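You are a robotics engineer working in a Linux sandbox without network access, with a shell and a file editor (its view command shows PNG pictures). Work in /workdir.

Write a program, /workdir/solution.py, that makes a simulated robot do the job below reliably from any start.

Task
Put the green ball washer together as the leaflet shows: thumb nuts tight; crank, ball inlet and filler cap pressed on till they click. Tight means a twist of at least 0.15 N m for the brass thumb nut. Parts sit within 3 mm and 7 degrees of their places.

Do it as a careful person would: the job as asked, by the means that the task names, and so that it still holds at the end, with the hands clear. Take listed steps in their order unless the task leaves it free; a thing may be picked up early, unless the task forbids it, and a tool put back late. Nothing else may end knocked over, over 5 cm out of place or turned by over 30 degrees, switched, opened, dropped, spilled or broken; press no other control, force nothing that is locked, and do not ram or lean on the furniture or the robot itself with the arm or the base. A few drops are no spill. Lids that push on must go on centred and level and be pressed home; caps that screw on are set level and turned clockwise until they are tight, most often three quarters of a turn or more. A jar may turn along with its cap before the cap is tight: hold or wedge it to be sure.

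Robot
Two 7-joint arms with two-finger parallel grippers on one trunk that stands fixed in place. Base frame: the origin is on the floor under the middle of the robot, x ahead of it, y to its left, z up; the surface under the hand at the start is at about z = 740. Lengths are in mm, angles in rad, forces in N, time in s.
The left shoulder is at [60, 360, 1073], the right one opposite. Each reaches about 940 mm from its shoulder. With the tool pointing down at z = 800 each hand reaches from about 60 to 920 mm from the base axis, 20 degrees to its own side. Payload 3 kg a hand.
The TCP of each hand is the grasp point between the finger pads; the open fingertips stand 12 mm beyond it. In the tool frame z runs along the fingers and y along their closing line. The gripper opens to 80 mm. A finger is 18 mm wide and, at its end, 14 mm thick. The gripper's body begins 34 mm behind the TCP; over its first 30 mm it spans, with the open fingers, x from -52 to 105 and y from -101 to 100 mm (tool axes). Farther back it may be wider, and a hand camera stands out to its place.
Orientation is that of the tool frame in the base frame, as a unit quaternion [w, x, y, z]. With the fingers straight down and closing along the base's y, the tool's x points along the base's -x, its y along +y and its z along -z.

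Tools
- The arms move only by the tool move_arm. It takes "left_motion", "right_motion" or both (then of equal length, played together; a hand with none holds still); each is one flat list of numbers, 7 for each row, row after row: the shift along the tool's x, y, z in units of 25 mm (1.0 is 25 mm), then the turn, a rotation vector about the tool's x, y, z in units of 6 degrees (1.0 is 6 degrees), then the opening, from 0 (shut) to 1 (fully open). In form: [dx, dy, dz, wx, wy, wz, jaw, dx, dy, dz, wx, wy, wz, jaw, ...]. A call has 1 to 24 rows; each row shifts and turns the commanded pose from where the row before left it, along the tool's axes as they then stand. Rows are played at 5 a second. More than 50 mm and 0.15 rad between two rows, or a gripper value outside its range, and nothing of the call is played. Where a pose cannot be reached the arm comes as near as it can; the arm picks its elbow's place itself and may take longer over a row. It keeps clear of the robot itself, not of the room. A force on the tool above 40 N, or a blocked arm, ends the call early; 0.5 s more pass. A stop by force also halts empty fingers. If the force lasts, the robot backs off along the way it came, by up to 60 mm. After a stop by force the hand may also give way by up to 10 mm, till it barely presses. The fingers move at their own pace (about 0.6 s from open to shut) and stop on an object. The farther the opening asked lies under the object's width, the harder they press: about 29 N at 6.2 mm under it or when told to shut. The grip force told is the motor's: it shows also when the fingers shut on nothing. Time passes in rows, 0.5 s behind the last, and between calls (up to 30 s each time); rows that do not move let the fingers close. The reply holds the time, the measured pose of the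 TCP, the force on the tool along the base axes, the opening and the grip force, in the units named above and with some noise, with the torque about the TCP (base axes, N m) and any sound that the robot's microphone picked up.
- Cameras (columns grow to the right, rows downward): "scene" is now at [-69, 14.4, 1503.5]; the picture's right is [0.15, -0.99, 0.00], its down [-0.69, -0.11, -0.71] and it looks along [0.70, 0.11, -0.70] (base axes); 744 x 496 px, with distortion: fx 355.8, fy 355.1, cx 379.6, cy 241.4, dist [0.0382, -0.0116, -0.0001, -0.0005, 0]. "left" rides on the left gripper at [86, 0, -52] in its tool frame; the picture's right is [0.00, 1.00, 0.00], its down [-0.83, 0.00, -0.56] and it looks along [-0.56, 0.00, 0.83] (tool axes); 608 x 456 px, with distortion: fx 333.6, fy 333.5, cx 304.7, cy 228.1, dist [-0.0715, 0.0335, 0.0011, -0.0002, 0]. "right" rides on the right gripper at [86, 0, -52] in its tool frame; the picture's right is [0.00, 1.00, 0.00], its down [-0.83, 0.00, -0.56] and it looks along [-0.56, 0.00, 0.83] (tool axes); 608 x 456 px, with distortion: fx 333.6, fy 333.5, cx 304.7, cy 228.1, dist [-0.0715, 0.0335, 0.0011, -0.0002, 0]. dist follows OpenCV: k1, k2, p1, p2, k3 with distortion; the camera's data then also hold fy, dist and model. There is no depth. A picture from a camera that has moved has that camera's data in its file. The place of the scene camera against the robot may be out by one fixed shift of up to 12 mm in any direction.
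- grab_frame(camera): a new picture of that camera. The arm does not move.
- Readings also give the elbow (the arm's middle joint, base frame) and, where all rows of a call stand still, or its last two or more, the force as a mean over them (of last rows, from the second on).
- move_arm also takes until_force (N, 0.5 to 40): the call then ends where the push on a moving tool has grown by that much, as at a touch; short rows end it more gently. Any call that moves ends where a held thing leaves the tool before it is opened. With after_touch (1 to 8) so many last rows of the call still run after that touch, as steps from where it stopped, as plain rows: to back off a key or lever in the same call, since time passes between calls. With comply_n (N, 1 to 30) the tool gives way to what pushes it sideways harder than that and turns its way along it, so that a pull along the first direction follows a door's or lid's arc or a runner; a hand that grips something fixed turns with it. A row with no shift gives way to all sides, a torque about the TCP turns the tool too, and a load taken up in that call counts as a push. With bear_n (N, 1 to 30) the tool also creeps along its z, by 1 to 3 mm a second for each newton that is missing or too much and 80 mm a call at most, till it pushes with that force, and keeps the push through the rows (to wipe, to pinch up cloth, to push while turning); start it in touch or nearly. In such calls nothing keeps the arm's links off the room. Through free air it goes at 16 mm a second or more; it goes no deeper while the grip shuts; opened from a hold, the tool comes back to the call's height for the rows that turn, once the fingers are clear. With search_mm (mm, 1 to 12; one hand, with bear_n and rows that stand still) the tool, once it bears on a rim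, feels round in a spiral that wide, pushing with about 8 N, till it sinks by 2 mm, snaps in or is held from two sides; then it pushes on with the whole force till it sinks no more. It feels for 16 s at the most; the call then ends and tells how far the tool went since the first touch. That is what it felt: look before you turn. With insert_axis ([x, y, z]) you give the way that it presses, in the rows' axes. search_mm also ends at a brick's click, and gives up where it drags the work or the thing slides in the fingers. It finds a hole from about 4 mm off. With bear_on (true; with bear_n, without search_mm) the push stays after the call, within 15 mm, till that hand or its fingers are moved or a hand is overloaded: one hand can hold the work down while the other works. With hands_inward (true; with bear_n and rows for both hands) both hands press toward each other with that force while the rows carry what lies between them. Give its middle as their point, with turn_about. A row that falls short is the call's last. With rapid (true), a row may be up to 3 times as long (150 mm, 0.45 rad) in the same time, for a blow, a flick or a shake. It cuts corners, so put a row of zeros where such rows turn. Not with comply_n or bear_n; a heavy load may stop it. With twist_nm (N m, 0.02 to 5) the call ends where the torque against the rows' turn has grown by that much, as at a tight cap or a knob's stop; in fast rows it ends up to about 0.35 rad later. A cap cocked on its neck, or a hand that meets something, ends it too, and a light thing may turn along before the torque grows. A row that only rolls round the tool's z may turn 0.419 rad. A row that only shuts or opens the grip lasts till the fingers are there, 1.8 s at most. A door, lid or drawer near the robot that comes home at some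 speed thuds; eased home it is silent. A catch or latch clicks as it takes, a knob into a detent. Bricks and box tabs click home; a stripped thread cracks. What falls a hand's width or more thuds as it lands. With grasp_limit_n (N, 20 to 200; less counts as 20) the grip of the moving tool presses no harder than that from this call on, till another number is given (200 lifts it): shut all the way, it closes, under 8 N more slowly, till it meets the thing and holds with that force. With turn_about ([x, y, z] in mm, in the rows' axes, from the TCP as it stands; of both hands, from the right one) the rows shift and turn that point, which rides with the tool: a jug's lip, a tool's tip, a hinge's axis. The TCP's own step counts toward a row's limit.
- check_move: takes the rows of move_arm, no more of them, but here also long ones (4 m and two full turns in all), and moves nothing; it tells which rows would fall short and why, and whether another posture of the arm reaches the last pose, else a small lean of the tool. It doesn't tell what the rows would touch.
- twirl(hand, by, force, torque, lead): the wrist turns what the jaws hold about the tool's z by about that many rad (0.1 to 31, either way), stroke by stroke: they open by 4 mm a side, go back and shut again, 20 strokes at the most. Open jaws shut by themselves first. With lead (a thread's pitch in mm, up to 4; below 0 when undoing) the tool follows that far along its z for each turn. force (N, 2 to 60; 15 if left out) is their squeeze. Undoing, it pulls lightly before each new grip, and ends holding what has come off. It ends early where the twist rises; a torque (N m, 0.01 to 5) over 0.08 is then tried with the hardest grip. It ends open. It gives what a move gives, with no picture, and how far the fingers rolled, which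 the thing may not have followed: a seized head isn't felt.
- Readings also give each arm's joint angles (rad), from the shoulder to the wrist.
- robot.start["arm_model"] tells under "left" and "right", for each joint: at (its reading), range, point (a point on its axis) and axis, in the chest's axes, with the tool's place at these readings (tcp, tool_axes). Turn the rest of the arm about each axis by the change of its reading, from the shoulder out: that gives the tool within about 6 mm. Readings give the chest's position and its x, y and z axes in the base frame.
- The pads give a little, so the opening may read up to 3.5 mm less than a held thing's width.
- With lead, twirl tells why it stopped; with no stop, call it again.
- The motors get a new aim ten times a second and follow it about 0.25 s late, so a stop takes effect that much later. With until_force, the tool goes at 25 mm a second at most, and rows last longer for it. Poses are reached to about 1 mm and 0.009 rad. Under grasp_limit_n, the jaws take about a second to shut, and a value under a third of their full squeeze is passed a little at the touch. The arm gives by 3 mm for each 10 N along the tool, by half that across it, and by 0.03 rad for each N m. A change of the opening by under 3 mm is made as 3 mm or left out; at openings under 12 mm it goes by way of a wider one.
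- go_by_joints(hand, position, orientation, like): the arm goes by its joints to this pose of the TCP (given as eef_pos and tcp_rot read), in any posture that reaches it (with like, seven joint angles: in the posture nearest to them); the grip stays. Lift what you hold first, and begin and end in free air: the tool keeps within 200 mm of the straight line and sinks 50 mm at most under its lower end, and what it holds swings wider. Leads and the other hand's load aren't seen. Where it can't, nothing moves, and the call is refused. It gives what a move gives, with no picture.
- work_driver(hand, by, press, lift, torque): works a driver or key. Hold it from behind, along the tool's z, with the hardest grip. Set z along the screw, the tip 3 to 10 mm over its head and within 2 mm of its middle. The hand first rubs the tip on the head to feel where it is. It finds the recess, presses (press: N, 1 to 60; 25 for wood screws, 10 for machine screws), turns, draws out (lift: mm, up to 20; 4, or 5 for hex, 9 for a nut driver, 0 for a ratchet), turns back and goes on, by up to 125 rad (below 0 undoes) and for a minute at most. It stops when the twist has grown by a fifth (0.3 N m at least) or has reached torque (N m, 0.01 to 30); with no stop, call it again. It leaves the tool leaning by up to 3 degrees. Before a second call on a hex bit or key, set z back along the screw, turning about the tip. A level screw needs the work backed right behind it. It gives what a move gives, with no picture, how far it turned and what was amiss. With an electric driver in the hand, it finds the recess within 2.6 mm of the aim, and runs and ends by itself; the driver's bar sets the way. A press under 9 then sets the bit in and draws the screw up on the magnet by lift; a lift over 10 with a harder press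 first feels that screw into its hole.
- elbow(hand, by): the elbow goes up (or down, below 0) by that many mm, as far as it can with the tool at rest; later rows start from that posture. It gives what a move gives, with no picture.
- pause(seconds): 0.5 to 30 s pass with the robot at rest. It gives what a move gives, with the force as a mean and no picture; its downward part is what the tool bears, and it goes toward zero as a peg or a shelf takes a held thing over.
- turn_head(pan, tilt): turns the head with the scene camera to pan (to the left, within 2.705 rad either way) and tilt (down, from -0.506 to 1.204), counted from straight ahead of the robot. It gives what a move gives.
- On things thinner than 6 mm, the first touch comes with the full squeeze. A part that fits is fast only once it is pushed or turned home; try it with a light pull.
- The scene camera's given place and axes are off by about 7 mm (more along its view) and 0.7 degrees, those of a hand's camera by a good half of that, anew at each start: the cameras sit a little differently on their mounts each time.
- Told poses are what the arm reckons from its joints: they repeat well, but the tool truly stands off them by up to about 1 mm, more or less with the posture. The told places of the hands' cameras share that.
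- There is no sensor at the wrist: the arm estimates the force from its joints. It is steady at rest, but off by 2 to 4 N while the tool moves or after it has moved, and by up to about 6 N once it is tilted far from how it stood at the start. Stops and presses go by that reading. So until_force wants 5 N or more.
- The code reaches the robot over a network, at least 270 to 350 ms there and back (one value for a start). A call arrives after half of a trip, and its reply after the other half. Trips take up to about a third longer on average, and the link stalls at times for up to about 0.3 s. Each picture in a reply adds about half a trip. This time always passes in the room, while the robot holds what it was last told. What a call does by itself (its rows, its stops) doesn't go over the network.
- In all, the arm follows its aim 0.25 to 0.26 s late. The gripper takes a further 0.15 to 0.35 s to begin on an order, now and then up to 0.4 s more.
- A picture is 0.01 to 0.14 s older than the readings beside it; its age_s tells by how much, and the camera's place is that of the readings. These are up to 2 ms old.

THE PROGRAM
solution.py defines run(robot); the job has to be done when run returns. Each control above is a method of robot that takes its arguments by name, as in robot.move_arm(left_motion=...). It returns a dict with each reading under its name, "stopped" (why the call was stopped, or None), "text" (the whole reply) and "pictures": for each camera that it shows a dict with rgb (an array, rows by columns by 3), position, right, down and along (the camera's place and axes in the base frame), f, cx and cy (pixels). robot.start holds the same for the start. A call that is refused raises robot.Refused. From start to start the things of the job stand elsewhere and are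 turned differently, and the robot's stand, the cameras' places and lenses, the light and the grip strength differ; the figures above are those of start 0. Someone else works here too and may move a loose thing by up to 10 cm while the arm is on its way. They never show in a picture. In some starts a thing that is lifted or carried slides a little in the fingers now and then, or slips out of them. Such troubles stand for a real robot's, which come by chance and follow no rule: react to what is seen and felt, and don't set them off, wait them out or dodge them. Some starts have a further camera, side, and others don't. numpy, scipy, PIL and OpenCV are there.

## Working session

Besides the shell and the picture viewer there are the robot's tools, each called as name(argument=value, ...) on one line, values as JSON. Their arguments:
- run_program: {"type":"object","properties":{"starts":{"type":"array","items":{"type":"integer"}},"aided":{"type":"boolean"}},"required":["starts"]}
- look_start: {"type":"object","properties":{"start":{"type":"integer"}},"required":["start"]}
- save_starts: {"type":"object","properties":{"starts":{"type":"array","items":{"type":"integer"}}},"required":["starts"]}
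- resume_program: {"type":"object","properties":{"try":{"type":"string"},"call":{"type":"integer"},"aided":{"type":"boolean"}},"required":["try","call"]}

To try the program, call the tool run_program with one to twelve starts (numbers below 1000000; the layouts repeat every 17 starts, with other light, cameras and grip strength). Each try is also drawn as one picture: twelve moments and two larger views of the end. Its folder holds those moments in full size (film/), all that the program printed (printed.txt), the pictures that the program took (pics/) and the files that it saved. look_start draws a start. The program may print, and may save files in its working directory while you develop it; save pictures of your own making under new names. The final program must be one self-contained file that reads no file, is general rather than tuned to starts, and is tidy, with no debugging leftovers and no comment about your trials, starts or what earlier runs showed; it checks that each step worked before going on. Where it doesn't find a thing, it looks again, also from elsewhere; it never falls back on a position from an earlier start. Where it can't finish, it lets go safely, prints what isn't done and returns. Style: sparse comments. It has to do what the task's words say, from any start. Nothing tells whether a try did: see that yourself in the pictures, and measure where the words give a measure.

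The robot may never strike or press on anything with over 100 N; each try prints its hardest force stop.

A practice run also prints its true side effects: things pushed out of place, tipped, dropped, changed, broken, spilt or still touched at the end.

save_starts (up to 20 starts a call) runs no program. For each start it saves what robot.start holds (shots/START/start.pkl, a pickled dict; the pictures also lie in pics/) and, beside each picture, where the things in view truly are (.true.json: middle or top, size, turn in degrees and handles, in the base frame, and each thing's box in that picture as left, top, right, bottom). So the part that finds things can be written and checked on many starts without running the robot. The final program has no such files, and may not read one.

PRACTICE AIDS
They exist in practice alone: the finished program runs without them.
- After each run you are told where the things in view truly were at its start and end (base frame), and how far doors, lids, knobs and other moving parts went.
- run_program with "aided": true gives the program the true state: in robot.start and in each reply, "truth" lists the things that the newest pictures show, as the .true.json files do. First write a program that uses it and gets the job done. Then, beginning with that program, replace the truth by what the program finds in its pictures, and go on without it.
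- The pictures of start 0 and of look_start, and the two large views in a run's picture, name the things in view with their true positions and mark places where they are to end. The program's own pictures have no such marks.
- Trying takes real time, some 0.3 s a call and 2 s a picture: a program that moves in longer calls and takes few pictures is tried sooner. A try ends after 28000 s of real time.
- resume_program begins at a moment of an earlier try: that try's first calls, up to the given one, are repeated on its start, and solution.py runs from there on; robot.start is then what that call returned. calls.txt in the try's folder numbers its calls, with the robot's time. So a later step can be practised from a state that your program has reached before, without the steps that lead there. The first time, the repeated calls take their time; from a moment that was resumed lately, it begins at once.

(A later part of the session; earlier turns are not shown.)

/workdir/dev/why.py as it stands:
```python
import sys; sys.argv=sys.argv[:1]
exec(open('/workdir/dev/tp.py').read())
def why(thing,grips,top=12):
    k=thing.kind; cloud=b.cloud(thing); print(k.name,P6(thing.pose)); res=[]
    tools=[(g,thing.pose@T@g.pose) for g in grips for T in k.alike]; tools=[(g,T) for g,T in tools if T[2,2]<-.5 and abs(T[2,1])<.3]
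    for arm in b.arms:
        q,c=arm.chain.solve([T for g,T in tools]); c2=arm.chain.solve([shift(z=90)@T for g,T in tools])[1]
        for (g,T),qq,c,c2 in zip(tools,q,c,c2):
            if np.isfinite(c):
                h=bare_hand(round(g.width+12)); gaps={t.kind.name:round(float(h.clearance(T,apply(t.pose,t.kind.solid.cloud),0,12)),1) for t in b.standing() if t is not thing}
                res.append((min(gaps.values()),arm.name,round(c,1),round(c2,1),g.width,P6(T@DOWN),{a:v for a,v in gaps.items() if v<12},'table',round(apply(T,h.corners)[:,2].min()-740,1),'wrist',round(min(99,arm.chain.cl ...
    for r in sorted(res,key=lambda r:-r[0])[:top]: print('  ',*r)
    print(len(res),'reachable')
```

```bash
cd /workdir; cat src/i_job.py
```

```text
# ---------------------------------------------------------------- handling parts

class Job:
    def __init__(self, robot):
        self.bench = Bench(robot)
        self.seats = leaflet_order()

    def prepare(self):
        bench = self.bench
        bench.find_fixtures()
        for arm in bench.arms[::-1]:
            bench.calibrate(arm)
            bench.survey(arm, 0, 2)
        for arm in bench.arms:
            bench.survey(arm, 2, None)

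    def home(self, seat, out=0.0):
        return self.bench.tub.pose @ shift(*out * seat.way) @ seat.pose

    # ------------------------------------------------------------ taking and leaving

    def fetch(self, plan):
        """Looks closely at a plan's part and picks it up. Tells whether it was still there."""
        bench, arm, grip, kind = self.bench, plan.arm, plan.grip, plan.thing.kind
        hover = shift(z=max(45, bench.level + CLEAR + 16 - plan.start.tool[2, 3])) @ plan.start.tool
        arm.jaw = min(80, grip.width + 12)
        bench.travel(arm, hover)
        expected, seen = plan.thing.middle, bench.observe(arm)
        if plan.thing in bench.things and plan.thing not in seen:
            raise Trouble(f'the {kind.name} is hidden from the hand')
        thing = next((t for t in seen if t.kind is kind and np.linalg.norm(t.middle - expected) < 10), None)
        pose = thing and kind.nearest(thing.pose, plan.start.pose)
        if thing is None or angle(pose, plan.start.pose) > 12:
            return False
        tool = pose @ grip.pose
        cloud = bench.cloud(thing)
        if room_for(bench, tool, arm.jaw, cloud)[1] < 1.5 or not arm.wrist_passes(cloud, (hover - tool)[2, 3]):
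            raise Trouble(f'there is no room to take the {kind.name}')
        arm.move(placed(tool, (*tool[:2, 3], arm.aim[2, 3])), 30)
        low = apply(tool, arm.hand.corners)[:, 2].min() < bench.level + 1.6
        if arm.feel(shift(z=3 * low) @ tool, 10) > 3:
            arm.move(hover, 40)
            raise Trouble(f'the hand met something at the {kind.name}')
        if low:
            arm.feel(shift(z=-2) @ tool, 6, 5)
        arm.set_jaw(0)
        if not (8 if grip.skewed else grip.width - 5) < arm.opening < grip.width + 3:
            arm.set_jaw(grip.width + 12)
            arm.move(hover, 40)
            raise Trouble(f'the fingers missed the {kind.name}')
        held = inv(arm.pose) @ pose
        arm.held, arm.grip, thing.state = thing, between(held, placed(inv(grip.pose), held[:3, 3]), 0.5), 'held'
        arm.grip[1, 3] = inv(grip.pose)[1, 3]
        arm.width, arm.least = grip.width, 2 if grip.skewed else 0.7 * grip.width - 1
        arm.origin, arm.first_look = Way(0, pose, arm.aim, False), None
        if plan.stop.seated:
            self.check_grip(arm, bench.look(arm))
        arm.rise(hover[2, 3] + 25 - arm.aim[2, 3])
        if plan.stop.seated:
            self.check_grip(arm, bench.look(arm))
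        return True

    def check_grip(self, arm, view):
        """Measures how the held part sits in the fingers. Its height in them is known, unless it has slid."""
        thing, solid, tool = arm.held, arm.held.kind.solid, inv(arm.mount)
        up, was = inv(view.pose)[:3, 2], tool @ arm.grip
        about = pose_of(apply(was, solid.middle), np.c_[np.cross(tool[:3, 1], up), tool[:3, 1], up])

        def fit(move, slack):
            T, share = fit_pose(view, thing, about @ move @ inv(about) @ was, slack, (7, 5, 3, 2, 2), about @ move)
            return share + likeness(view, thing, solid, T), T

        score, T = fit(UPRIGHT, (1.5, 0.3, 0.03, 0.3, 0.5, 0.3))
        arm.first_look = arm.first_look or score
        moved = np.linalg.norm(apply(T, solid.middle) - about[:3, 3])
        if score < arm.first_look - 0.15 or score != arm.first_look and moved > 0.8:
            slid = [fit(shift(z=-slide) @ ry(swing), (0.3, 0.3, 2, 0.3, 3, 0.3)) for slide in range(0, 19, 3) for swing in (0, -8, 8)]
            score, T = max([(score, T), *slid], key=lambda f: f[0])
            print('   SLID', P6(inv(about) @ T @ inv(was) @ about), round(score, 2), 'first', round(arm.first_look, 2))  #dbg
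            note(view, thing, T, 'slid')  #dbg
            if score < 0.7 * arm.first_look or angle(T, was) > 10:
                raise Trouble(f'the {thing.kind.name} has shifted in the fingers')
        arm.grip = arm.mount @ T
        view.blockers[-1] = (thing, solid, T)

    def let_go(self, arm, pose, state):
        thing, arm.held = arm.held, None
        if thing.rest and pose is not arm.origin.pose:
            self.bench.leave_rest(thing)
        thing.pose, thing.state, thing.range = pose, state, np.inf

    def set_down(self, arm, way):
        bench, kind = self.bench, arm.held.kind
        bench.travel(arm, shift(z=CLEAR + 10) @ way.tool)
        if way is not arm.origin:
            bench.observe(arm)
            if arm.hand.clearance(shift(z=3) @ way.tool, bench.cloud(), -np.inf) < 1:
                raise Trouble(f'there is no room to set the {kind.name} down')
        arm.feel(shift(z=3) @ way.tool, 10)
        arm.feel(shift(z=-4) @ arm.aim, 6, 5)
        self.let_go(arm, way.pose, 'loose')
        arm.set_jaw(arm.width + 12)
        arm.rise(CLEAR)
        if kind.stands[0].pose[2, :3] @ way.pose[2, :3] < 0.9 or kind.stands[0].rest:
            bench.upset.add(kind)

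    def tidy(self, seat=None):
        """Clears up after a step that went wrong: notes where a part slipped out, or puts it back."""
        bench = self.bench
        for arm in bench.arms:
            if arm.held and not arm.lost_grip():
                self.set_down(arm, arm.origin)
            elif arm.held:
                thing = arm.held
                self.let_go(arm, arm.pose @ arm.grip, 'seated')
                arm.rise(30)
                if seat and seat.way[2] and np.linalg.norm((thing.middle - apply(self.home(seat), thing.kind.solid.middle))[:2]) < 6:
                    thing.pose, seat.thing, seat.arm = self.home(seat), thing, arm
                else:
                    bench.lose(thing)

    def shove(self, place):
        """Drags the washer to a place by its rim or, once that is covered, by the lid's block or the ball inlet."""
        bench = self.bench
        handles = [(way.cost, *key, inv(bench.tub.pose) @ way.tool) for t in bench.assembly() if t.kind in (TUB, LID, INLET)
                   for key, way in ways_to(bench, t.kind, t.pose, bench.cloud(t), t.kind.grips).items()]
        if not handles:
            raise Trouble('there is no hold on the washer')
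        _, arm, grip, hold = min(handles, key=lambda handle: handle[0])
        bench.refind_washer(arm)
        arm.jaw = min(80, grip.width + 12)
        bench.travel(arm, bench.tub.pose @ hold)
        arm.set_jaw(0)
        start = arm.pose
        if arm.opening > 2:
            arm.feel(shift(*(place - bench.tub.pose)[:3, 3]) @ arm.aim, 25)
        bench.move_washer(shift(*(arm.pose - start)[:2, 3]))
        arm.set_jaw(grip.width + 12)
        arm.rise(40)
        bench.refind_washer(arm)

    def put_washer_back(self):
        bench = self.bench
        if bench.place is not None and distance(bench.tub.pose, bench.place) < 15:
            bench.place = None
        if bench.place is not None and slides_freely(bench, bench.place):
            self.shove(bench.place)
            return False
        return True

    # ------------------------------------------------------------ fitting

    def enter(self, arm, seat):
        """Brings the held part into its seat as far as it goes lightly; returns how far it is from home."""
        bench = self.bench
        way = bench.tub.pose[:3, :3] @ seat.way

        def tool(out, aside=0 * Z):
            return shift(*bench.tub.pose[:3, :3] @ aside) @ self.home(seat, out) @ inv(arm.grip)

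        def left():
            return (arm.pose - tool(0))[:3, 3] @ way

        def lookout():
            return shift(z=70 * (1 - seat.way[2])) @ tool(seat.entry + 10)

        bench.travel(arm, lookout())
        for attempt, aside in enumerate(seat.asides):
            for _ in range(3):
                view = bench.look(arm)
                self.check_grip(arm, view)
                if seat.kind is not LID and not bench.track_washer(view, seat.pose[:3, 3]):
                    bench.refind_washer(arm)
                    bench.travel(arm, lookout())
                elif distance(lookout(), arm.pose) > 2.5 or angle(lookout(), arm.pose) > 1.5:
                    arm.move(lookout(), 25)
                else:
                    break
            arm.line_up(tool(seat.entry + 3, aside), way)
            rise = max(room_for(bench, tool(0), arm.width + 6, bench.cloud(), seat.drop)[0], min(1, seat.drop))
            goal = shift(*way * (rise - seat.entry - 3)) @ arm.aim
            near = shift(*9 * way) @ goal
            arm.play(line(arm.aim, near, 25) + line(near, goal, 10), touching=True, until_force=8)
            print('   rise', rise, 'left', round(left(), 1))  #dbg
            # The roller rests on the light bearings, which must not be leant on.
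            if left() > max(rise + 2.5, seat.short) and seat.kind is not ROLLER:
                arm.search(-way, 3 + attempt)
                print('   SEARCHED', (arm.pose - tool(0))[:3, 3])  #dbg
                arm.feel(shift(*way * (rise - left())) @ arm.aim, 8, 10)
            if left() < max(rise + 2.5, seat.short):
                return left()
            arm.move(shift(*way * (seat.entry + 10 - left())) @ arm.aim, 25)
        raise Trouble(f'the {seat.name} does not go in')

    def insert(self, arm, seat):
        bench, arm.clicked = self.bench, False
        left = self.enter(arm, seat)
        if seat.kind is CRANK and not arm.clicked:
            self.squeeze_on(arm)
        elif seat.press and not arm.clicked:
            arm.feel(shift(z=-22) @ arm.aim, 25, 10)
            print('   pressed', (arm.pose @ arm.grip - self.home(seat))[:3, 3], arm.clicked)  #dbg
        seat.thing, seat.arm, seat.fast = arm.held, arm, seat.press and arm.clicked
        self.let_go(arm, self.home(seat), 'seated')
        if seat.kind is NUT and arm.pose[2, 2] < -0.998:
            seat.fast = self.screw(arm, seat, left)
        arm.set_jaw(arm.width + 6)
        arm.rise(seat.entry + 25 - left)

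    def squeeze_on(self, arm):
        """Presses the held crank on while the left hand backs the far end of the axle, so that the tub stays."""
        bench, helper = self.bench, self.bench.arms[0]
        way = bench.tub.pose[:3, 1]
        back = bench.tub.pose @ shift(0, 61, 67.4) @ rz(90) @ ry(35) @ DOWN @ shift(-9, 0, -12)
        helper.jaw = 0
        bench.travel(helper, shift(*9 * way) @ back, alone=False)
        helper.feel(shift(*-3 * way) @ back, 5, 8)
        for force in (16, 25, 33):
            if not arm.clicked:
                arm.feel(shift(*24 * way) @ arm.aim, force, 6)
                print('   pressed', force, (inv(bench.tub.pose) @ arm.pose @ arm.grip)[:3, 3], arm.clicked)  #dbg
        helper.move(shift(*9 * way) @ helper.aim, 25)
        helper.rise(70)
        if not arm.clicked:
            arm.feel(shift(*-28 * way) @ arm.aim, 30)
            raise Trouble('the crank does not click')

    def stands_out(self, seat):
        """How far out of its seat a part is seen to stand."""
        bench, arm, thing, solid = self.bench, seat.arm, seat.thing, seat.kind.solid
        for yaw in (None, 0, 60, -60):
            thing.pose = self.home(seat)
            if yaw is None or bench.stand_off(arm, thing.middle, 190, yaw):
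                view = bench.look(arm)
                if not bench.track_washer(view, seat.pose[:3, 3]) and yaw == 0:
                    bench.refind_washer(arm)
                    continue
                fits = []
                for out in np.arange(0, max(seat.drop, seat.short) + 5, 4):
                    T = view.local(self.home(seat, out))
                    about = placed(view.local(bench.tub.pose), apply(T, solid.middle))
                    T, share = fit_pose(view, thing, T, (*0.5 + 2.5 * np.abs(seat.way), 1, 1, 1), (5, 3, 2), about)
                    fits.append((share + likeness(view, thing, solid, T) - 0.004 * out, view.pose @ T))
                score, pose = max(fits, key=lambda f: f[0])
                note(view, thing, view.local(pose), 'seat')  #dbg
                print('   seated', round(score, 2), P6(inv(self.home(seat) @ shift(*solid.middle)) @ pose @ shift(*solid.middle)), seat.fast)  #dbg
                if score > 1.25 or seat.fast:
                    return (apply(pose, solid.middle) - thing.middle) @ bench.tub.pose[:3, :3] @ seat.way
        bench.lose(thing)
        seat.thing = None
        raise Trouble(f'the {seat.name} is not in its seat')

    def secure(self, seat):
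        """Sees that a part is home, pressing or turning it if need be. One that stays out counts as loose again."""
        fastened = seat.press or seat.kind is NUT
        for force in (28, 36, 0) if seat.press else (10, 15, 0):
            out = self.stands_out(seat)
            if seat.fast or out < 2.2 and not (fastened and force):
                seat.done = True
                return
            if force and seat.kind is NUT:
                self.screw_on(seat, max(out, 0))
            elif force:
                self.push(seat, force, max(out, 0))
        seat.thing.pose, seat.thing.state = self.home(seat, out), 'loose'
        raise Trouble(f'the {seat.name} does not sit right')

    def push(self, seat, force, out):
        """Presses a part home with the fingertips."""
        arm, thing = seat.arm, seat.thing
        corners = apply(thing.pose, seat.kind.solid.corners)
        top = corners[corners[:, 2] > corners[:, 2].max() - 0.5].mean(0)
        tool = placed(thing.pose @ inv(arm.grip), top) @ shift(z=-12)
        arm.jaw, arm.clicked = 41 if seat.kind is INLET else 0, False
        self.bench.travel(arm, shift(z=out + 12) @ tool)
        arm.feel(shift(z=-15 if seat.press else 0) @ tool, force, 10)
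        print('   PUSHED', (arm.pose - tool)[:3, 3], arm.clicked)  #dbg
        seat.fast = seat.press and arm.clicked
        arm.rise(out + 32)
        arm.set_jaw(60)

    def screw_on(self, seat, high):
        """Takes hold of a nut that is on its stud, with the hand that suits best, and tightens it."""
        bench = self.bench
        ways = ways_to(bench, NUT, self.home(seat), bench.cloud(seat.thing), NUT.grips, seat)
        (arm, _), way = min(ways.items(), key=lambda item: item[1].cost)
        seat.arm, arm.jaw, arm.grip = arm, 32, inv(way.tool) @ self.home(seat)
        bench.travel(arm, shift(z=high + 18) @ way.tool)
        bench.track_washer(bench.look(arm), seat.pose[:3, 3])
        arm.feel(self.home(seat, high) @ inv(arm.grip), 8)
        seat.fast = self.screw(arm, seat, high)
        arm.set_jaw(28)
        arm.rise(35)

    def screw(self, arm, seat, high):
        """Turns a nut down its stud, stroke by stroke; tells whether it got tight."""
        nut = arm.pose @ arm.grip
        axis, start = shift(*nut[:3, 3]), placed(arm.pose, (*arm.pose[:2, 3], (self.home(seat) @ inv(arm.grip))[2, 3]))

        def tool(turned, down):
            return shift(z=max(high - down, 1)) @ axis @ rz(turned) @ inv(axis) @ start

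        def stroke(stop, step, lead):
            turns = np.linspace(now, stop, 1 + int(np.ceil(abs(stop - now) / step)))
            return [tool(turned, down + lead * (now - turned) / 360) for turned in turns]

        first, last = swing_of(self.bench, arm, lambda turned: tool(turned, high), seat.thing)
        print('   swing', first, last)  #dbg
        now, down, pries = 0, 0.0, 0
        while down < high + 3 and first - last >= 50 and pries < 2:
            if now - last < min(90, first - last):
                arm.jaw = 30
                if arm.play([arm.aim] + stroke(first, 21, 0)[1:], rapid=True):
                    break
                now = first
            arm.jaw, stop = 0, last
            if down < high:
                stop = max(last, now - 360 * (high + 0.1 - down))
                if arm.play([arm.aim] + stroke(stop, 21, 1)[1:], touching=True, rapid=True):
                    break
            else:
                pries += self.count_pries(arm, stroke(stop, 11, 1), 2 - pries)
            if arm.opening < 15:
                return False
            now, down = stop, down + (now - stop) / 360
        return pries == 2

    @staticmethod
    def count_pries(arm, poses, most):
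        """Turns on in small steps. Once a nut holds out against the full grip, each of its corners pries the fingers apart."""
        least, pries = np.inf, 0
        for pose in poses:
            if pries < most and least > 15:
                arm.play([pose], touching=True, rapid=True)
                print('      M', arm.moment[2], arm.opening)  #dbg
                pries, least = (pries + 1, arm.opening) if arm.opening > least + 0.5 else (pries, min(least, arm.opening))
        return pries

    # ------------------------------------------------------------ the whole job

    def make_way(self, seat):
        """Moves the washer aside if that lets a hand get at a part; tells whether it did."""
        place = better_place(self.bench, seat)
        if place is not None:
            self.shove(place)
            self.bench.shunned.clear()
        return place is not None

    def carry(self, seat):
        """Takes a part to its seat, or one stage nearer to it."""
        bench = self.bench
        if seat.kind in bench.missing() and seat.searches < 2:
            bench.seek(seat.kind)
            seat.searches += seat.kind in bench.missing()
        if not bench.loose(seat.kind):
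            raise (Trouble if seat.searches < 2 else Stuck)(f'no {seat.kind.name} was found')
        plan = plan_for(bench, seat)
        if (plan is None or plan.grip.skewed and bench.shunned.total() >= 8) and self.make_way(seat):
            return
        if plan is None:
            seat.dead_ends += 1
            if seat.dead_ends > 1:
                raise Stuck(f'there is no way to bring the {seat.kind.name} to its seat')
            bench.look_anew(seat.kind)
            return
        try:
            if plan.stop.seated:
                seat.pose = inv(bench.tub.pose) @ plan.stop.pose
            # The lid in the hand hides the tub, which is therefore looked at before.
            if seat.kind is LID:
                bench.refind_washer(plan.arm)
            if self.fetch(plan):
                self.insert(plan.arm, seat) if plan.stop.seated else self.set_down(plan.arm, plan.stop)
        except Trouble:
            if not (plan.arm.held and plan.arm.lost_grip()):
                bench.shunned[plan.arm, plan.grip] += 4
            raise

    def install(self, seat):
        self.tidy(seat)
        if not (seat.thing and seat.thing.state == 'seated'):
            self.carry(seat)
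        if seat.thing and seat.thing.state == 'seated':
            self.secure(seat)
        return seat.done

    def assemble(self):
        if not keep_trying(self.prepare, 3):
            raise Stuck('the table could not be surveyed')
        for seat in self.seats:
            self.bench.shunned.clear()
            if not keep_trying(lambda: self.install(seat), 14):
                raise Stuck(f'the {seat.name} could not be fitted')
            keep_trying(self.put_washer_back, 2)

    def withdraw(self):
        self.tidy()
        keep_trying(self.put_washer_back, 2)
        for arm in self.bench.arms:
            self.bench.park(arm)


def keep_trying(step, tries):
    """Runs a step till it neither meets trouble nor returns False; tells whether it got through."""
    for _ in range(tries):
        try:
            if step() is not False:
                return True
        except (Trouble, ValueError, cv2.error) as trouble:
            print(f'Trouble: {trouble}.')
            if not isinstance(trouble, Trouble): print('!!', traceback.format_exc()[-900:])  #dbg
    return False


def run(robot):
    job = Job(robot)
    try:
        job.assemble()
    except Stuck as stuck:
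        print(f'Stopped: {stuck}.')
    keep_trying(job.withdraw, 3)
    undone = [seat.name for seat in job.seats if not seat.done]
    unsure = [seat.name for seat in job.seats if seat.done and (seat.press or seat.kind is NUT) and not seat.fast]
    if undone:
        print('Not fitted: ' + ', '.join(undone) + '.')
    if unsure:
        print('In place, but not felt tight or heard to click: ' + ', '.join(unsure) + '.')
    if not undone and not unsure:
        print('Done: the ball washer is put together.')
```

```bash
cd /workdir; cat dev/log.sh dev/sum.py dev/st.py dev/sub.py dev/harness.py; ls runs/032_start137; wc runs/032_start*/log.txt
```

```text
#!/bin/bash
# log.sh RUN [from-regex] : compact log
sed -n "/${2:-=====}/,\$p" /workdir/runs/$1*/log.txt | grep -v ' pic ' | sed "s/{'until_force': \([0-9.]*\)}/u\1/; s/ q3 [-0-9.]*//; s/ move / /; s/, / /g; s/  */ /g" | cut -c1-${W:-190}
"""sum.py RUNPREFIX [kindregex]: one line per seat"""
import sys,glob,re
pat=re.compile(sys.argv[2] if len(sys.argv)>2 else '.')
rows={}
for d in sorted(glob.glob(f'/workdir/runs/{sys.argv[1]}*')):
    try: L=open(d+'/log.txt').read().split('\n')
    except OSError: continue
    cur=None
    for l in L:
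        if l.startswith('====='): cur=[]; rows.setdefault(l[6:],[]).append((d.split('start')[-1],cur))
        elif cur is None: continue
        elif l.startswith('PLAN') and l.endswith('NONE'): cur.append('NONE')
        elif l.startswith('SHOVE'): cur.append('SHOVE')
        elif l.startswith('PLAN'): cur.append(re.search(r'(left|right) w\d+',l).group(0).replace('left ','L').replace('right ','R')+('~' if 'STOPOVER' in l else ''))
        elif 'rise' in l and 'left' in l and not l.strip().startswith('#'): p=l.split(); cur.append(f'r{float(p[1]):.0f}/{p[3]}')
        elif re.match(r' +(SEARCHED|PUSHED|pressed|SLID|seated|PECK)',l): cur.append(re.sub(r' +',' ',l.strip()).replace('SEARCHED ','S').replace('seated ','=').replace(' False','').replace('[ ','[').replace('-0.0','0').replace('0.0','0'))
        elif l.startswith('Trouble'): cur.append('T:'+l[9:45])
for k,v in rows.items():
    if pat.search(k):
        print('==',k)
        for s,c in v: print('  ',s,' '.join(c)[:int(sys.argv[3]) if len(sys.argv)>3 else 260])
"""load(run,tag): job from a checkpoint"""
import sys; _a=sys.argv; sys.argv=sys.argv[:1]
exec(open('/workdir/dev/why.py').read()); sys.argv=_a
import io
KINDS={k.name:k for k in list(globals().values()) if isinstance(k,Kind)}
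def load(run,tag):
    f=glob.glob(f'/workdir/runs/{run}*/state_*_{tag}.pkl')[0]
    class U(pickle.Unpickler):
        def persistent_load(s,i): return None if i=='robot' else KINDS[i[1:]] if i[0]=='K' else globals()[i[1:]]
    return U(open(f,'rb')).load()[1]
def sub(p,a,b):
    p='/workdir/src/'+[f for f in __import__('os').listdir('/workdir/src') if f.startswith(p)][0] if len(p)==1 else p
    s=open(p).read(); assert s.count(a)>=1,(p,a); open(p,'w').write(s.replace(a,b))
# ======== DEV HARNESS ========
import pickle, time, io, base64, sys, traceback, os
np.set_printoptions(suppress=True, precision=2, linewidth=200)
KINDS = {k.name: k for k in list(globals().values()) if isinstance(k, Kind)}
PICS = []
_print = print
_log = open('log.txt', 'w')
def print(*a, file=None, **k):
    _print(*a, file=_log, flush=True, **k)
    if a and str(a[0]).startswith(('END', '!!', 'Not', 'Done')): _print(*a, **k)
VERBOSE = globals().get('VERBOSE', 1)
def P6(T): return f"[{T[0,3]:.1f} {T[1,3]:.1f} {T[2,3]:.1f} | " + ' '.join(f'{a:.1f}' for a in np.degrees(rotvec(T))) + ']'
class Overtime(BaseException): pass
T0 = time.time()
def watchdog():
    if time.time() - T0 > 4200 or time.process_time() > 1500: raise Overtime()
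_spot = spot
def spot(*a):
    watchdog(); return _spot(*a)
_ways_to = ways_to
def ways_to(*a, **k):
    watchdog(); return _ways_to(*a, **k)
class Spy:
    def __init__(s, robot, n=0):
        s.r = robot; s.start = robot.start; s.Refused = robot.Refused; s.n = n; s.t = 0; s.truth = robot.start.get('truth'); s.hard = 0
    def __getattr__(s, name):
        f = getattr(s.r, name)
        def call(**k):
            watchdog(); o = f(**k); s.n += 1
            s.t = o.get('t', s.t)
            if o.get('truth'): s.truth = o['truth']
            if name == 'grab_frame':
                o['pictures'][k['camera']]['no'] = s.n; PICS.append(s.n)
                if VERBOSE: print(f"  #{s.n} pic {k['camera']}")
            elif 'left_eef_pos' in o:
                h = k.get('hand') or ('left' if 'left_motion' in k else 'right')
                extra = {a: (round(b, 3) if isinstance(b, float) else b) for a, b in k.items() if 'motion' not in a and a not in ('hand', 'like', 'position', 'orientation')}
                lines = [l for l in o['text'].split('\n') if not l.startswith(('t:', 'left_', 'right_', 'chest', 'head', 'stops so')) and 'joints allow' not in l and l.strip()]
                if VERBOSE or o['stopped'] or lines:
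                    print(f"  #{s.n} {s.t:.0f}s {name[:4]} {h[0]} n{len(k.get(h + '_motion', [])) // 7} {o[h + '_eef_pos']} F{o[h + '_wrist_force']} {'M' + str(o[h + '_moment']) if 'twist_nm' in k or name != 'move_arm' else ''} o{o[h + '_opening']} g{o[h + '_finger_force']} q3 {o[h + '_joint angles'][2]:.1f}", extra or '', ' '.join(lines).replace('the force on the tool changed by as much as was asked; the commanded pose now lies on the row', 'TOUCH').replace("'s line, as far along as the tool got", '')[:400])
            return o
        return call
class Pk(pickle.Pickler):
    def persistent_id(s, o):
        if isinstance(o, Kind): return 'K' + o.name
        if isinstance(o, Spy): return 'robot'
        if isinstance(o, type) and o.__name__ in globals() and globals()[o.__name__] is o and o.__name__ not in ('Rotation',): return 'C' + o.__name__
def checkpoint(obj, spy, tag):
    obj.bench.shunned.clear(); b = io.BytesIO(); Pk(b).dump((spy.n, obj)); open(f'state_{spy.n:04d}_{tag}.pkl', 'wb').write(b.getvalue())
def restore(data, spy):
    class U(pickle.Unpickler):
        def persistent_load(s, i): return spy if i == 'robot' else KINDS[i[1:]] if i[0] == 'K' else globals()[i[1:]]
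    n, obj = U(io.BytesIO(data)).load(); spy.n = n
    return obj
_vinit = View.__init__
def _v(self, picture, level=740.0):
    _vinit(self, picture, level); self.no = picture.get('no', 0)
View.__init__ = _v
FITS = []; QUIET = [0]
def note(view, thing, T, tag=''):
    FITS.append((view.no, thing.kind.name, T, tag, [(getattr(getattr(o, 'kind', None), 'name', 'finger'), B) for o, s, B in view.blockers if o is not thing]))
_fit_pose = fit_pose
def fit_pose(view, thing, T, *a, **k):
    R, share = _fit_pose(view, thing, T, *a, **k)
    QUIET[0] = sys._getframe(1).f_code.co_name == 'stands_out' or sys._getframe(1).f_code.co_name == 'fit' and a[0][2] > 1
    if not QUIET[0]: note(view, thing, R, f'{share:.2f}')
    m = shift(*thing.kind.solid.middle)
    if VERBOSE and not QUIET[0]: print(f"     fit {thing.kind.name} {P6(inv(T @ m) @ R @ m)} share {share:.2f} like {likeness(view, thing, thing.kind.solid, R):.2f}")
    return R, share
def spotted(view, matches):
    ms = sorted(matches, key=lambda m: -m.colour - m.share)
    if ms and ms[0].colour + ms[0].share > 1.0:
        t, c, e = ms[0]; up = lambda t: np.round(t.pose[2, :3]).astype(int)
        other = next((m for m in ms if np.linalg.norm(m.thing.middle - t.middle) < 25 and ((up(m.thing) != up(t)).any() or angle(t.kind.nearest(m.thing.pose, t.pose), t.pose) > 20)), None)
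        print(f"     spot {t.kind.name} {t.middle.round(1)} up {up(t)} yaw {heading(t.pose):.0f} {c:.2f}+{e:.2f} vis {in_sight(view, None, t.kind.solid, t.pose):.2f} range {np.linalg.norm(t.middle - view.pose[:3, 3]):.0f}", f'next {up(other.thing)} {other.colour:.2f}+{other.share:.2f}' if other else '')
        note(view, t, view.local(t.pose), f'spot {c:.2f}+{e:.2f}')
_observe = Bench.observe
def _o(self, arm, *a, **k):
    before = {t: t.middle for t in self.things}; t0 = time.process_time()
    r = _observe(self, arm, *a, **k)
    print(f"     observe {time.process_time() - t0:.1f}s", ' '.join(f"{t.kind.name.split()[-1][:4]}{np.linalg.norm(t.middle - before[t]):.1f}" if t in before else '+' + t.kind.name for t in r), ' '.join(f'LOST {t.kind.name} {p}' for t, p in before.items() if not any(u.kind is t.kind and np.linalg.norm(u.middle - p) < 6 for u in self.things)))
    return r
Bench.observe = _o
_cal = Bench.calibrate
_fit_edges = fit_edges
def fit_edges(sightings, slack, *a, **k):
    x, sh = _fit_edges(sightings, slack, *a, **k)
    if len(slack) >= 10: print('     joint', x[:10], np.round(sh, 2))
    return x, sh
def _c(self, arm):
    r = _cal(self, arm); print('CAL', arm.name, P6(arm.camera_error), arm.bias, 'tub', P6(self.tub.pose), 'leaflet', P6(self.leaflet.pose)); return r
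Bench.calibrate = _c
_plan_for = plan_for
def plan_for(bench, seat):
    t0 = time.process_time(); p = _plan_for(bench, seat)
    if p is None: print(f'PLAN {seat.name} {time.process_time() - t0:.1f}s NONE'); return p
    print(f'PLAN {seat.name} {time.process_time() - t0:.1f}s', f"cost {p.cost:.1f} {p.arm.name} w{p.grip.width}{' skewed' * p.grip.skewed} {'' if p.stop.seated else 'STOPOVER'} tool {P6(p.start.tool @ DOWN)} -> {P6(p.stop.tool @ DOWN)}")
    return p
_shove = Job.shove
def _s(self, place):
    print('SHOVE', P6(self.bench.tub.pose), '->', P6(place)); _shove(self, place); print('  shoved', P6(self.bench.tub.pose))
Job.shove = _s
def run(robot):
    global T0; T0 = time.time(); spy = Spy(robot); t0 = time.time(); c0 = time.process_time()
    try:
        if 'STATE' in globals():
            now = robot.start if 'left_eef_pos' in robot.start else None
            gap = lambda d: sum(np.linalg.norm(a.pose[:3, 3] - now[a.name + '_eef_pos']) for a in restore(base64.b64decode(d), spy).bench.arms)
            obj = restore(base64.b64decode(min(STATE, key=gap) if now else STATE[0]), spy)
            for arm in obj.bench.arms:
                was = arm.pose
                if 'left_eef_pos' in robot.start: arm.read(robot.start)
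                else: arm.read(robot.pause(seconds=0.5)); spy.n += 1
                assert distance(was, arm.pose) < 3, f'replay drifted {arm.name} {distance(was, arm.pose):.0f}'
            obj.seats = [a if a.done else b for a, b in zip(obj.seats, leaflet_order())]
            resumed(obj, spy)
        else:
            main(spy)
    except (Exception, Overtime):
        print('!!', traceback.format_exc()[-900:])
    L = open('log.txt').readlines()
    _print('TROUBLES', [l.strip()[9:-1] for l in L if l.startswith('Trouble')], {k: n for k in ('STOPOVER', 'SHOVE', 'SEARCHED', 'PUSHED', 'SLID', 'LOST') for n in [sum(k in l for l in L)] if n})
    pickle.dump((PICS, FITS), open('fits.pkl', 'wb'))
    print(f'END calls {spy.n} robot time {spy.t:.0f} real {time.time() - t0:.0f} cpu {time.process_time() - c0:.0f}')
SEATS = globals().get('SEATS', (0, 99))
def work(j, spy):
    try:
      for i, s in enumerate(j.seats[:SEATS[1]]):
        if not s.done:
            print('=====', s.name); j.bench.shunned.clear()
            if not keep_trying(lambda: j.install(s), 14): break
            keep_trying(j.put_washer_back, 2)
            checkpoint(j, spy, f's{i}')
    except Stuck as e: print('!! Stuck', e)
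    keep_trying(j.withdraw, 3)
    print('Not fitted', [s.name for s in j.seats if not s.done], 'unsure', [s.name for s in j.seats if s.done and (s.press or s.kind is NUT) and not s.fast])
def main(spy):
    j = Job(spy)
    if keep_trying(j.prepare, 3): checkpoint(j, spy, 'survey'); work(j, spy)
def resumed(j, spy): work(j, spy)
calls.txt
film.png
fits.pkl
log.txt
printed.txt
solution.py
state_0038_survey.pkl
state_0056_s0.pkl
state_0078_s1.pkl
state_0099_s2.pkl
state_0132_s3.pkl
state_0151_s4.pkl
state_0170_s5.pkl
state_0190_s6.pkl
state_0215_s7.pkl
state_0236_s8.pkl
state_0290_s9.pkl
state_0339_s10.pkl
state_0420_s11.pkl
state_0499_s12.pkl
state_0522_s13.pkl
state_0543_s14.pkl
state_0565_s15.pkl
   866  11102  63133 runs/032_start113/log.txt
   964  12274  69925 runs/032_start114/log.txt
   850  10847  62119 runs/032_start116/log.txt
   746   9439  53108 runs/032_start128/log.txt
   991  12564  72032 runs/032_start129/log.txt
   983  11912  68084 runs/032_start132/log.txt
   856  10762  61119 runs/032_start134/log.txt
   822  10597  60305 runs/032_start135/log.txt
   771   9748  55136 runs/032_start136/log.txt
   912  11493  65752 runs/032_start137/log.txt
   783   9898  56320 runs/032_start139/log.txt
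   909  12086  67940 runs/032_start141/log.txt
 10453 132722 754973 total
```

```bash
cd /workdir; dev/log.sh 032_start137 '===== far brush' | head -75; cat runs/032_start137/printed.txt | head -60
```

```text
===== far brush pad
PLAN far brush pad 0.3s cost 11.9 left w50 tool [883.7 292.2 801.1 | 2.1 -19.9 12.1] -> [801.2 49.8 839.6 | 0.0 -20.0 0.2]
 #39 102s l n11 [883.4 291.9 845.7] F[-0.4 -1.0 0.8] o61.9 g0.0 
 spot brush pad [877.5 289.7 770.5] up [0 0 1] yaw 11 0.91+0.64 vis 1.00 range 132 
 observe 0.2s +brush pad 
 #41 104s l n1 [884.4 291.3 846.1] F[0.0 -0.6 1.4] o61.9 g0.0 
 #42 106s l n9 [884.8 291.7 801.0] F[-0.3 -1.0 2.0] o61.9 g0.1 u10 
 #43 108s l n1 [884.8 291.7 801.0] F[-0.4 -1.0 2.0] o49.0 g40.0 
 fit brush pad [0.2 -0.6 -0.0 | -0.2 -0.1 -0.1] share 0.57 like 0.99
 #45 112s l n10 [884.6 291.8 870.8] F[0.1 -1.4 -0.6] o49.0 g40.2 
 fit brush pad [-0.1 -0.0 -0.0 | -0.1 -0.1 -0.1] share 0.55 like 0.99
 #47 117s l n17 [802.8 50.9 946.4] F[0.3 -0.6 0.2] o49.0 g40.0 
 #48 119s l n7 [801.8 50.1 911.5] F[-0.4 -0.2 -0.6] o49.0 g40.5 u12.0 
 fit brush pad [-0.1 -0.0 -0.0 | -0.0 -0.0 -0.1] share 0.61 like 0.97
 washer [-0. -0.67 -0.04] [0.67]
 #50 121s l n2 [802.0 49.3 904.4] F[0.8 -1.3 0.4] o49.0 g39.6 
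 #51 124s l n13 [802.0 48.8 873.2] F[0.3 0.1 -0.9] o49.0 g39.6 u8 stopped in row 9 (left hand): TOUCH
 rise 16.0 left 33.7
 #52 129s l n3 [800.8 50.3 851.4] F[-0.4 0.2 0.4] o49.0 g40.0 {'bear_n': 8 'search_mm': 3 'insert_axis': [0.33959560825026086 -0.006500043989845153 0.9405490802107379]} the left tool went si
 SEARCHED [-1.22 0.72 11.92]
 #53 130s l n3 [800.8 50.1 855.7] F[0.1 -0.9 -1.4] o49.0 g40.2 u8 
 #54 132s l n1 [800.9 50.2 855.6] F[0.0 -1.0 -1.1] o55.9 g0.0 
 #55 134s l n10 [801.0 49.2 926.4] F[-0.3 -0.4 -0.1] o55.9 g0.0 
 washer [-0.59 -0.13 -0. ] [0.72]
 seated 1.78 [0.5 0.5 0.4 | -0.1 -0.3 0.0] False
===== near brush pad
PLAN near brush pad 0.5s cost 14.5 left w50 tool [882.5 168.7 801.7 | -1.4 -30.0 -5.4] -> [638.0 48.5 840.2 | -46.5 -0.1 -173.7]
 #57 138s l n7 [882.6 168.7 847.0] F[-0.5 -0.3 -0.5] o61.9 g0.1 
 spot brush pad [875.9 169.7 770.5] up [0 0 1] yaw -15 0.89+0.60 vis 1.00 range 122 
 observe 0.3s +brush pad 
 #59 140s l n2 [882.7 168.3 847.6] F[0.2 -1.2 -0.2] o61.9 g0.2 
 #60 143s l n10 [882.5 168.6 801.9] F[0.3 -0.4 -0.4] o61.9 g0.2 u10 
 #61 145s l n1 [882.4 168.6 801.8] F[0.2 -0.4 -0.6] o48.3 g39.8 
 fit brush pad [0.6 0.2 -0.0 | 0.0 -0.0 0.0] share 0.26 like 0.98
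 #63 148s l n10 [881.9 168.3 871.8] F[-0.5 0.0 -1.0] o48.3 g39.4 
 fit brush pad [1.8 0.6 -0.0 | -0.0 -0.1 0.1] share 0.38 like 0.95
 SLID [-0.0 0.0 -0.7 | -0.2 1.6 0.0] 1.39 first 1.24
 #65 155s l n24 [657.7 140.9 945.0] F[-0.8 1.4 -0.9] o48.3 g40.3 
 #66 158s l n13 [639.3 49.3 945.1] F[-0.7 2.7 -1.5] o48.3 g39.6 
 #67 161s l n7 [638.8 48.8 912.9] F[-1.0 1.7 -1.7] o48.3 g39.7 u12.0 
 fit brush pad [1.8 0.5 0.0 | -0.0 -0.1 0.1] share 0.48 like 0.98
 SLID [1.8 0.5 -0.0 | -0.0 -0.1 0.1] 1.46 first 1.24
 washer [0.05 1.19 0.16] [0.69]
 #69 163s l n1 [641.6 49.8 913.5] F[-1.2 1.2 -2.2] o48.3 g40.3 
 fit brush pad [-0.0 0.0 -0.0 | -0.1 -0.2 -0.0] share 0.49 like 0.98
 washer [ 0.26 -0. 0.09] [0.66]
 #71 165s l n2 [640.9 50.5 906.0] F[0.2 2.6 -1.6] o48.3 g39.9 
 #72 166s l n3 [641.8 50.6 905.7] F[-1.0 2.1 -1.3] o48.3 g39.7 
 #73 168s l n14 [642.2 50.4 902.0] F[-0.7 2.4 -1.4] o48.3 g40.0 u8 stopped in row 3 (left hand): TOUCH
 rise 14.0 left 60.9
 #74 173s l n3 [642.9 49.5 873.7] F[0.1 -0.1 -3.3] o48.3 g39.7 {'bear_n': 8 'search_mm': 3 'insert_axis': [0.5194422655705894 -0.0040485668418777515 0.8544959577700879]} the left tool went s
 SEARCHED [ 1.08 -1.07 32.6 ]
 #75 176s l n10 [643.2 49.6 855.1] F[-0.2 0.5 -1.5] o48.3 g39.9 u8 
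 #76 177s l n1 [643.2 49.7 854.9] F[0.2 0.7 -1.7] o56.2 g0.0 
 #77 180s l n10 [643.0 49.5 928.2] F[0.4 0.3 -3.0] o56.2 g0.0 
 washer [-0.23 0.07 0.02] [0.63]
 seated 1.27 [-0.0 0.0 1.4 | -0.0 0.3 -0.0] False
===== right lower bearing
PLAN right lower bearing 1.2s cost 2.4 right w13.8 tool [686.6 -184.9 757.5 | 0.0 -0.0 11.7] -> [719.4 -2.1 809.5 | 0.0 -0.0 0.4]
 #79 188s l n24 [458.0 417.8 1008.5] F[0.6 0.0 -0.6] o56.2 g0.0 
 #80 189s l n4 [430.9 470.5 1020.1] F[0.1 -0.3 0.0] o56.2 g0.1 
 #81 193s r n15 [686.8 -184.4 841.3] F[-0.2 0.3 -0.9] o25.8 g0.1 
 spot thumb nut [ 632.7 -199.4 746.5] up [0 0 1] yaw 0 0.76+0.84 vis 1.00 range 151 
 spot upper bearing [ 659.9 -265.1 756. ] up [0 0 1] yaw 144 0.85+0.87 vis 1.00 range 163 
 spot lower bearing [ 685.9 -184.9 748.5] up [0 0 1] yaw 12 0.85+0.90 vis 1.00 range 169 
 spot lower bearing [658.5 -81.2 748.5] up [0 0 1] yaw 28 0.62+0.79 vis 1.00 range 198 next [0 0 1] 0.55+0.31
 observe 1.5s nut0.5 bear0.5 +thumb nut +upper bearing +lower bearing +lower bearing 
 #83 196s r n1 [685.9 -184.6 841.6] F[-0.3 0.5 -0.6] o25.8 g0.0 
 #84 200s r n17 [686.0 -184.2 758.3] F[0.9 0.6 -0.1] o25.8 g0.0 u10 
 #85 202s r n1 [686.0 -184.2 758.5] F[1.0 0.6 0.0] o13.7 g39.6 
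 fit lower bearing [-0.9 -0.1 0.0 | 0.0 -0.1 -0.0] share 0.77 like 0.99
 #87 206s r n12 [686.0 -185.6 867.2] F[-0.2 1.0 -0.5] o13.7 g40.1 
 fit lower bearing [0.9 -0.1 -0.0 | -0.0 0.1 -0.0] share 0.70 like 0.98
 SLID [0.1 -0.1 0.5 | -0.0 2.5 -0.0] 1.81 first 1.76
 #89 210s r n12 [719.1 -1.8 886.1] F[0.3 0.3 -1.2] o13.7 g39.9 
Not fitted [] unsure []
TROUBLES [] {'STOPOVER': 1, 'SEARCHED': 8, 'SLID': 4}
END calls 566 robot time 1293 real 1785 cpu 50
```

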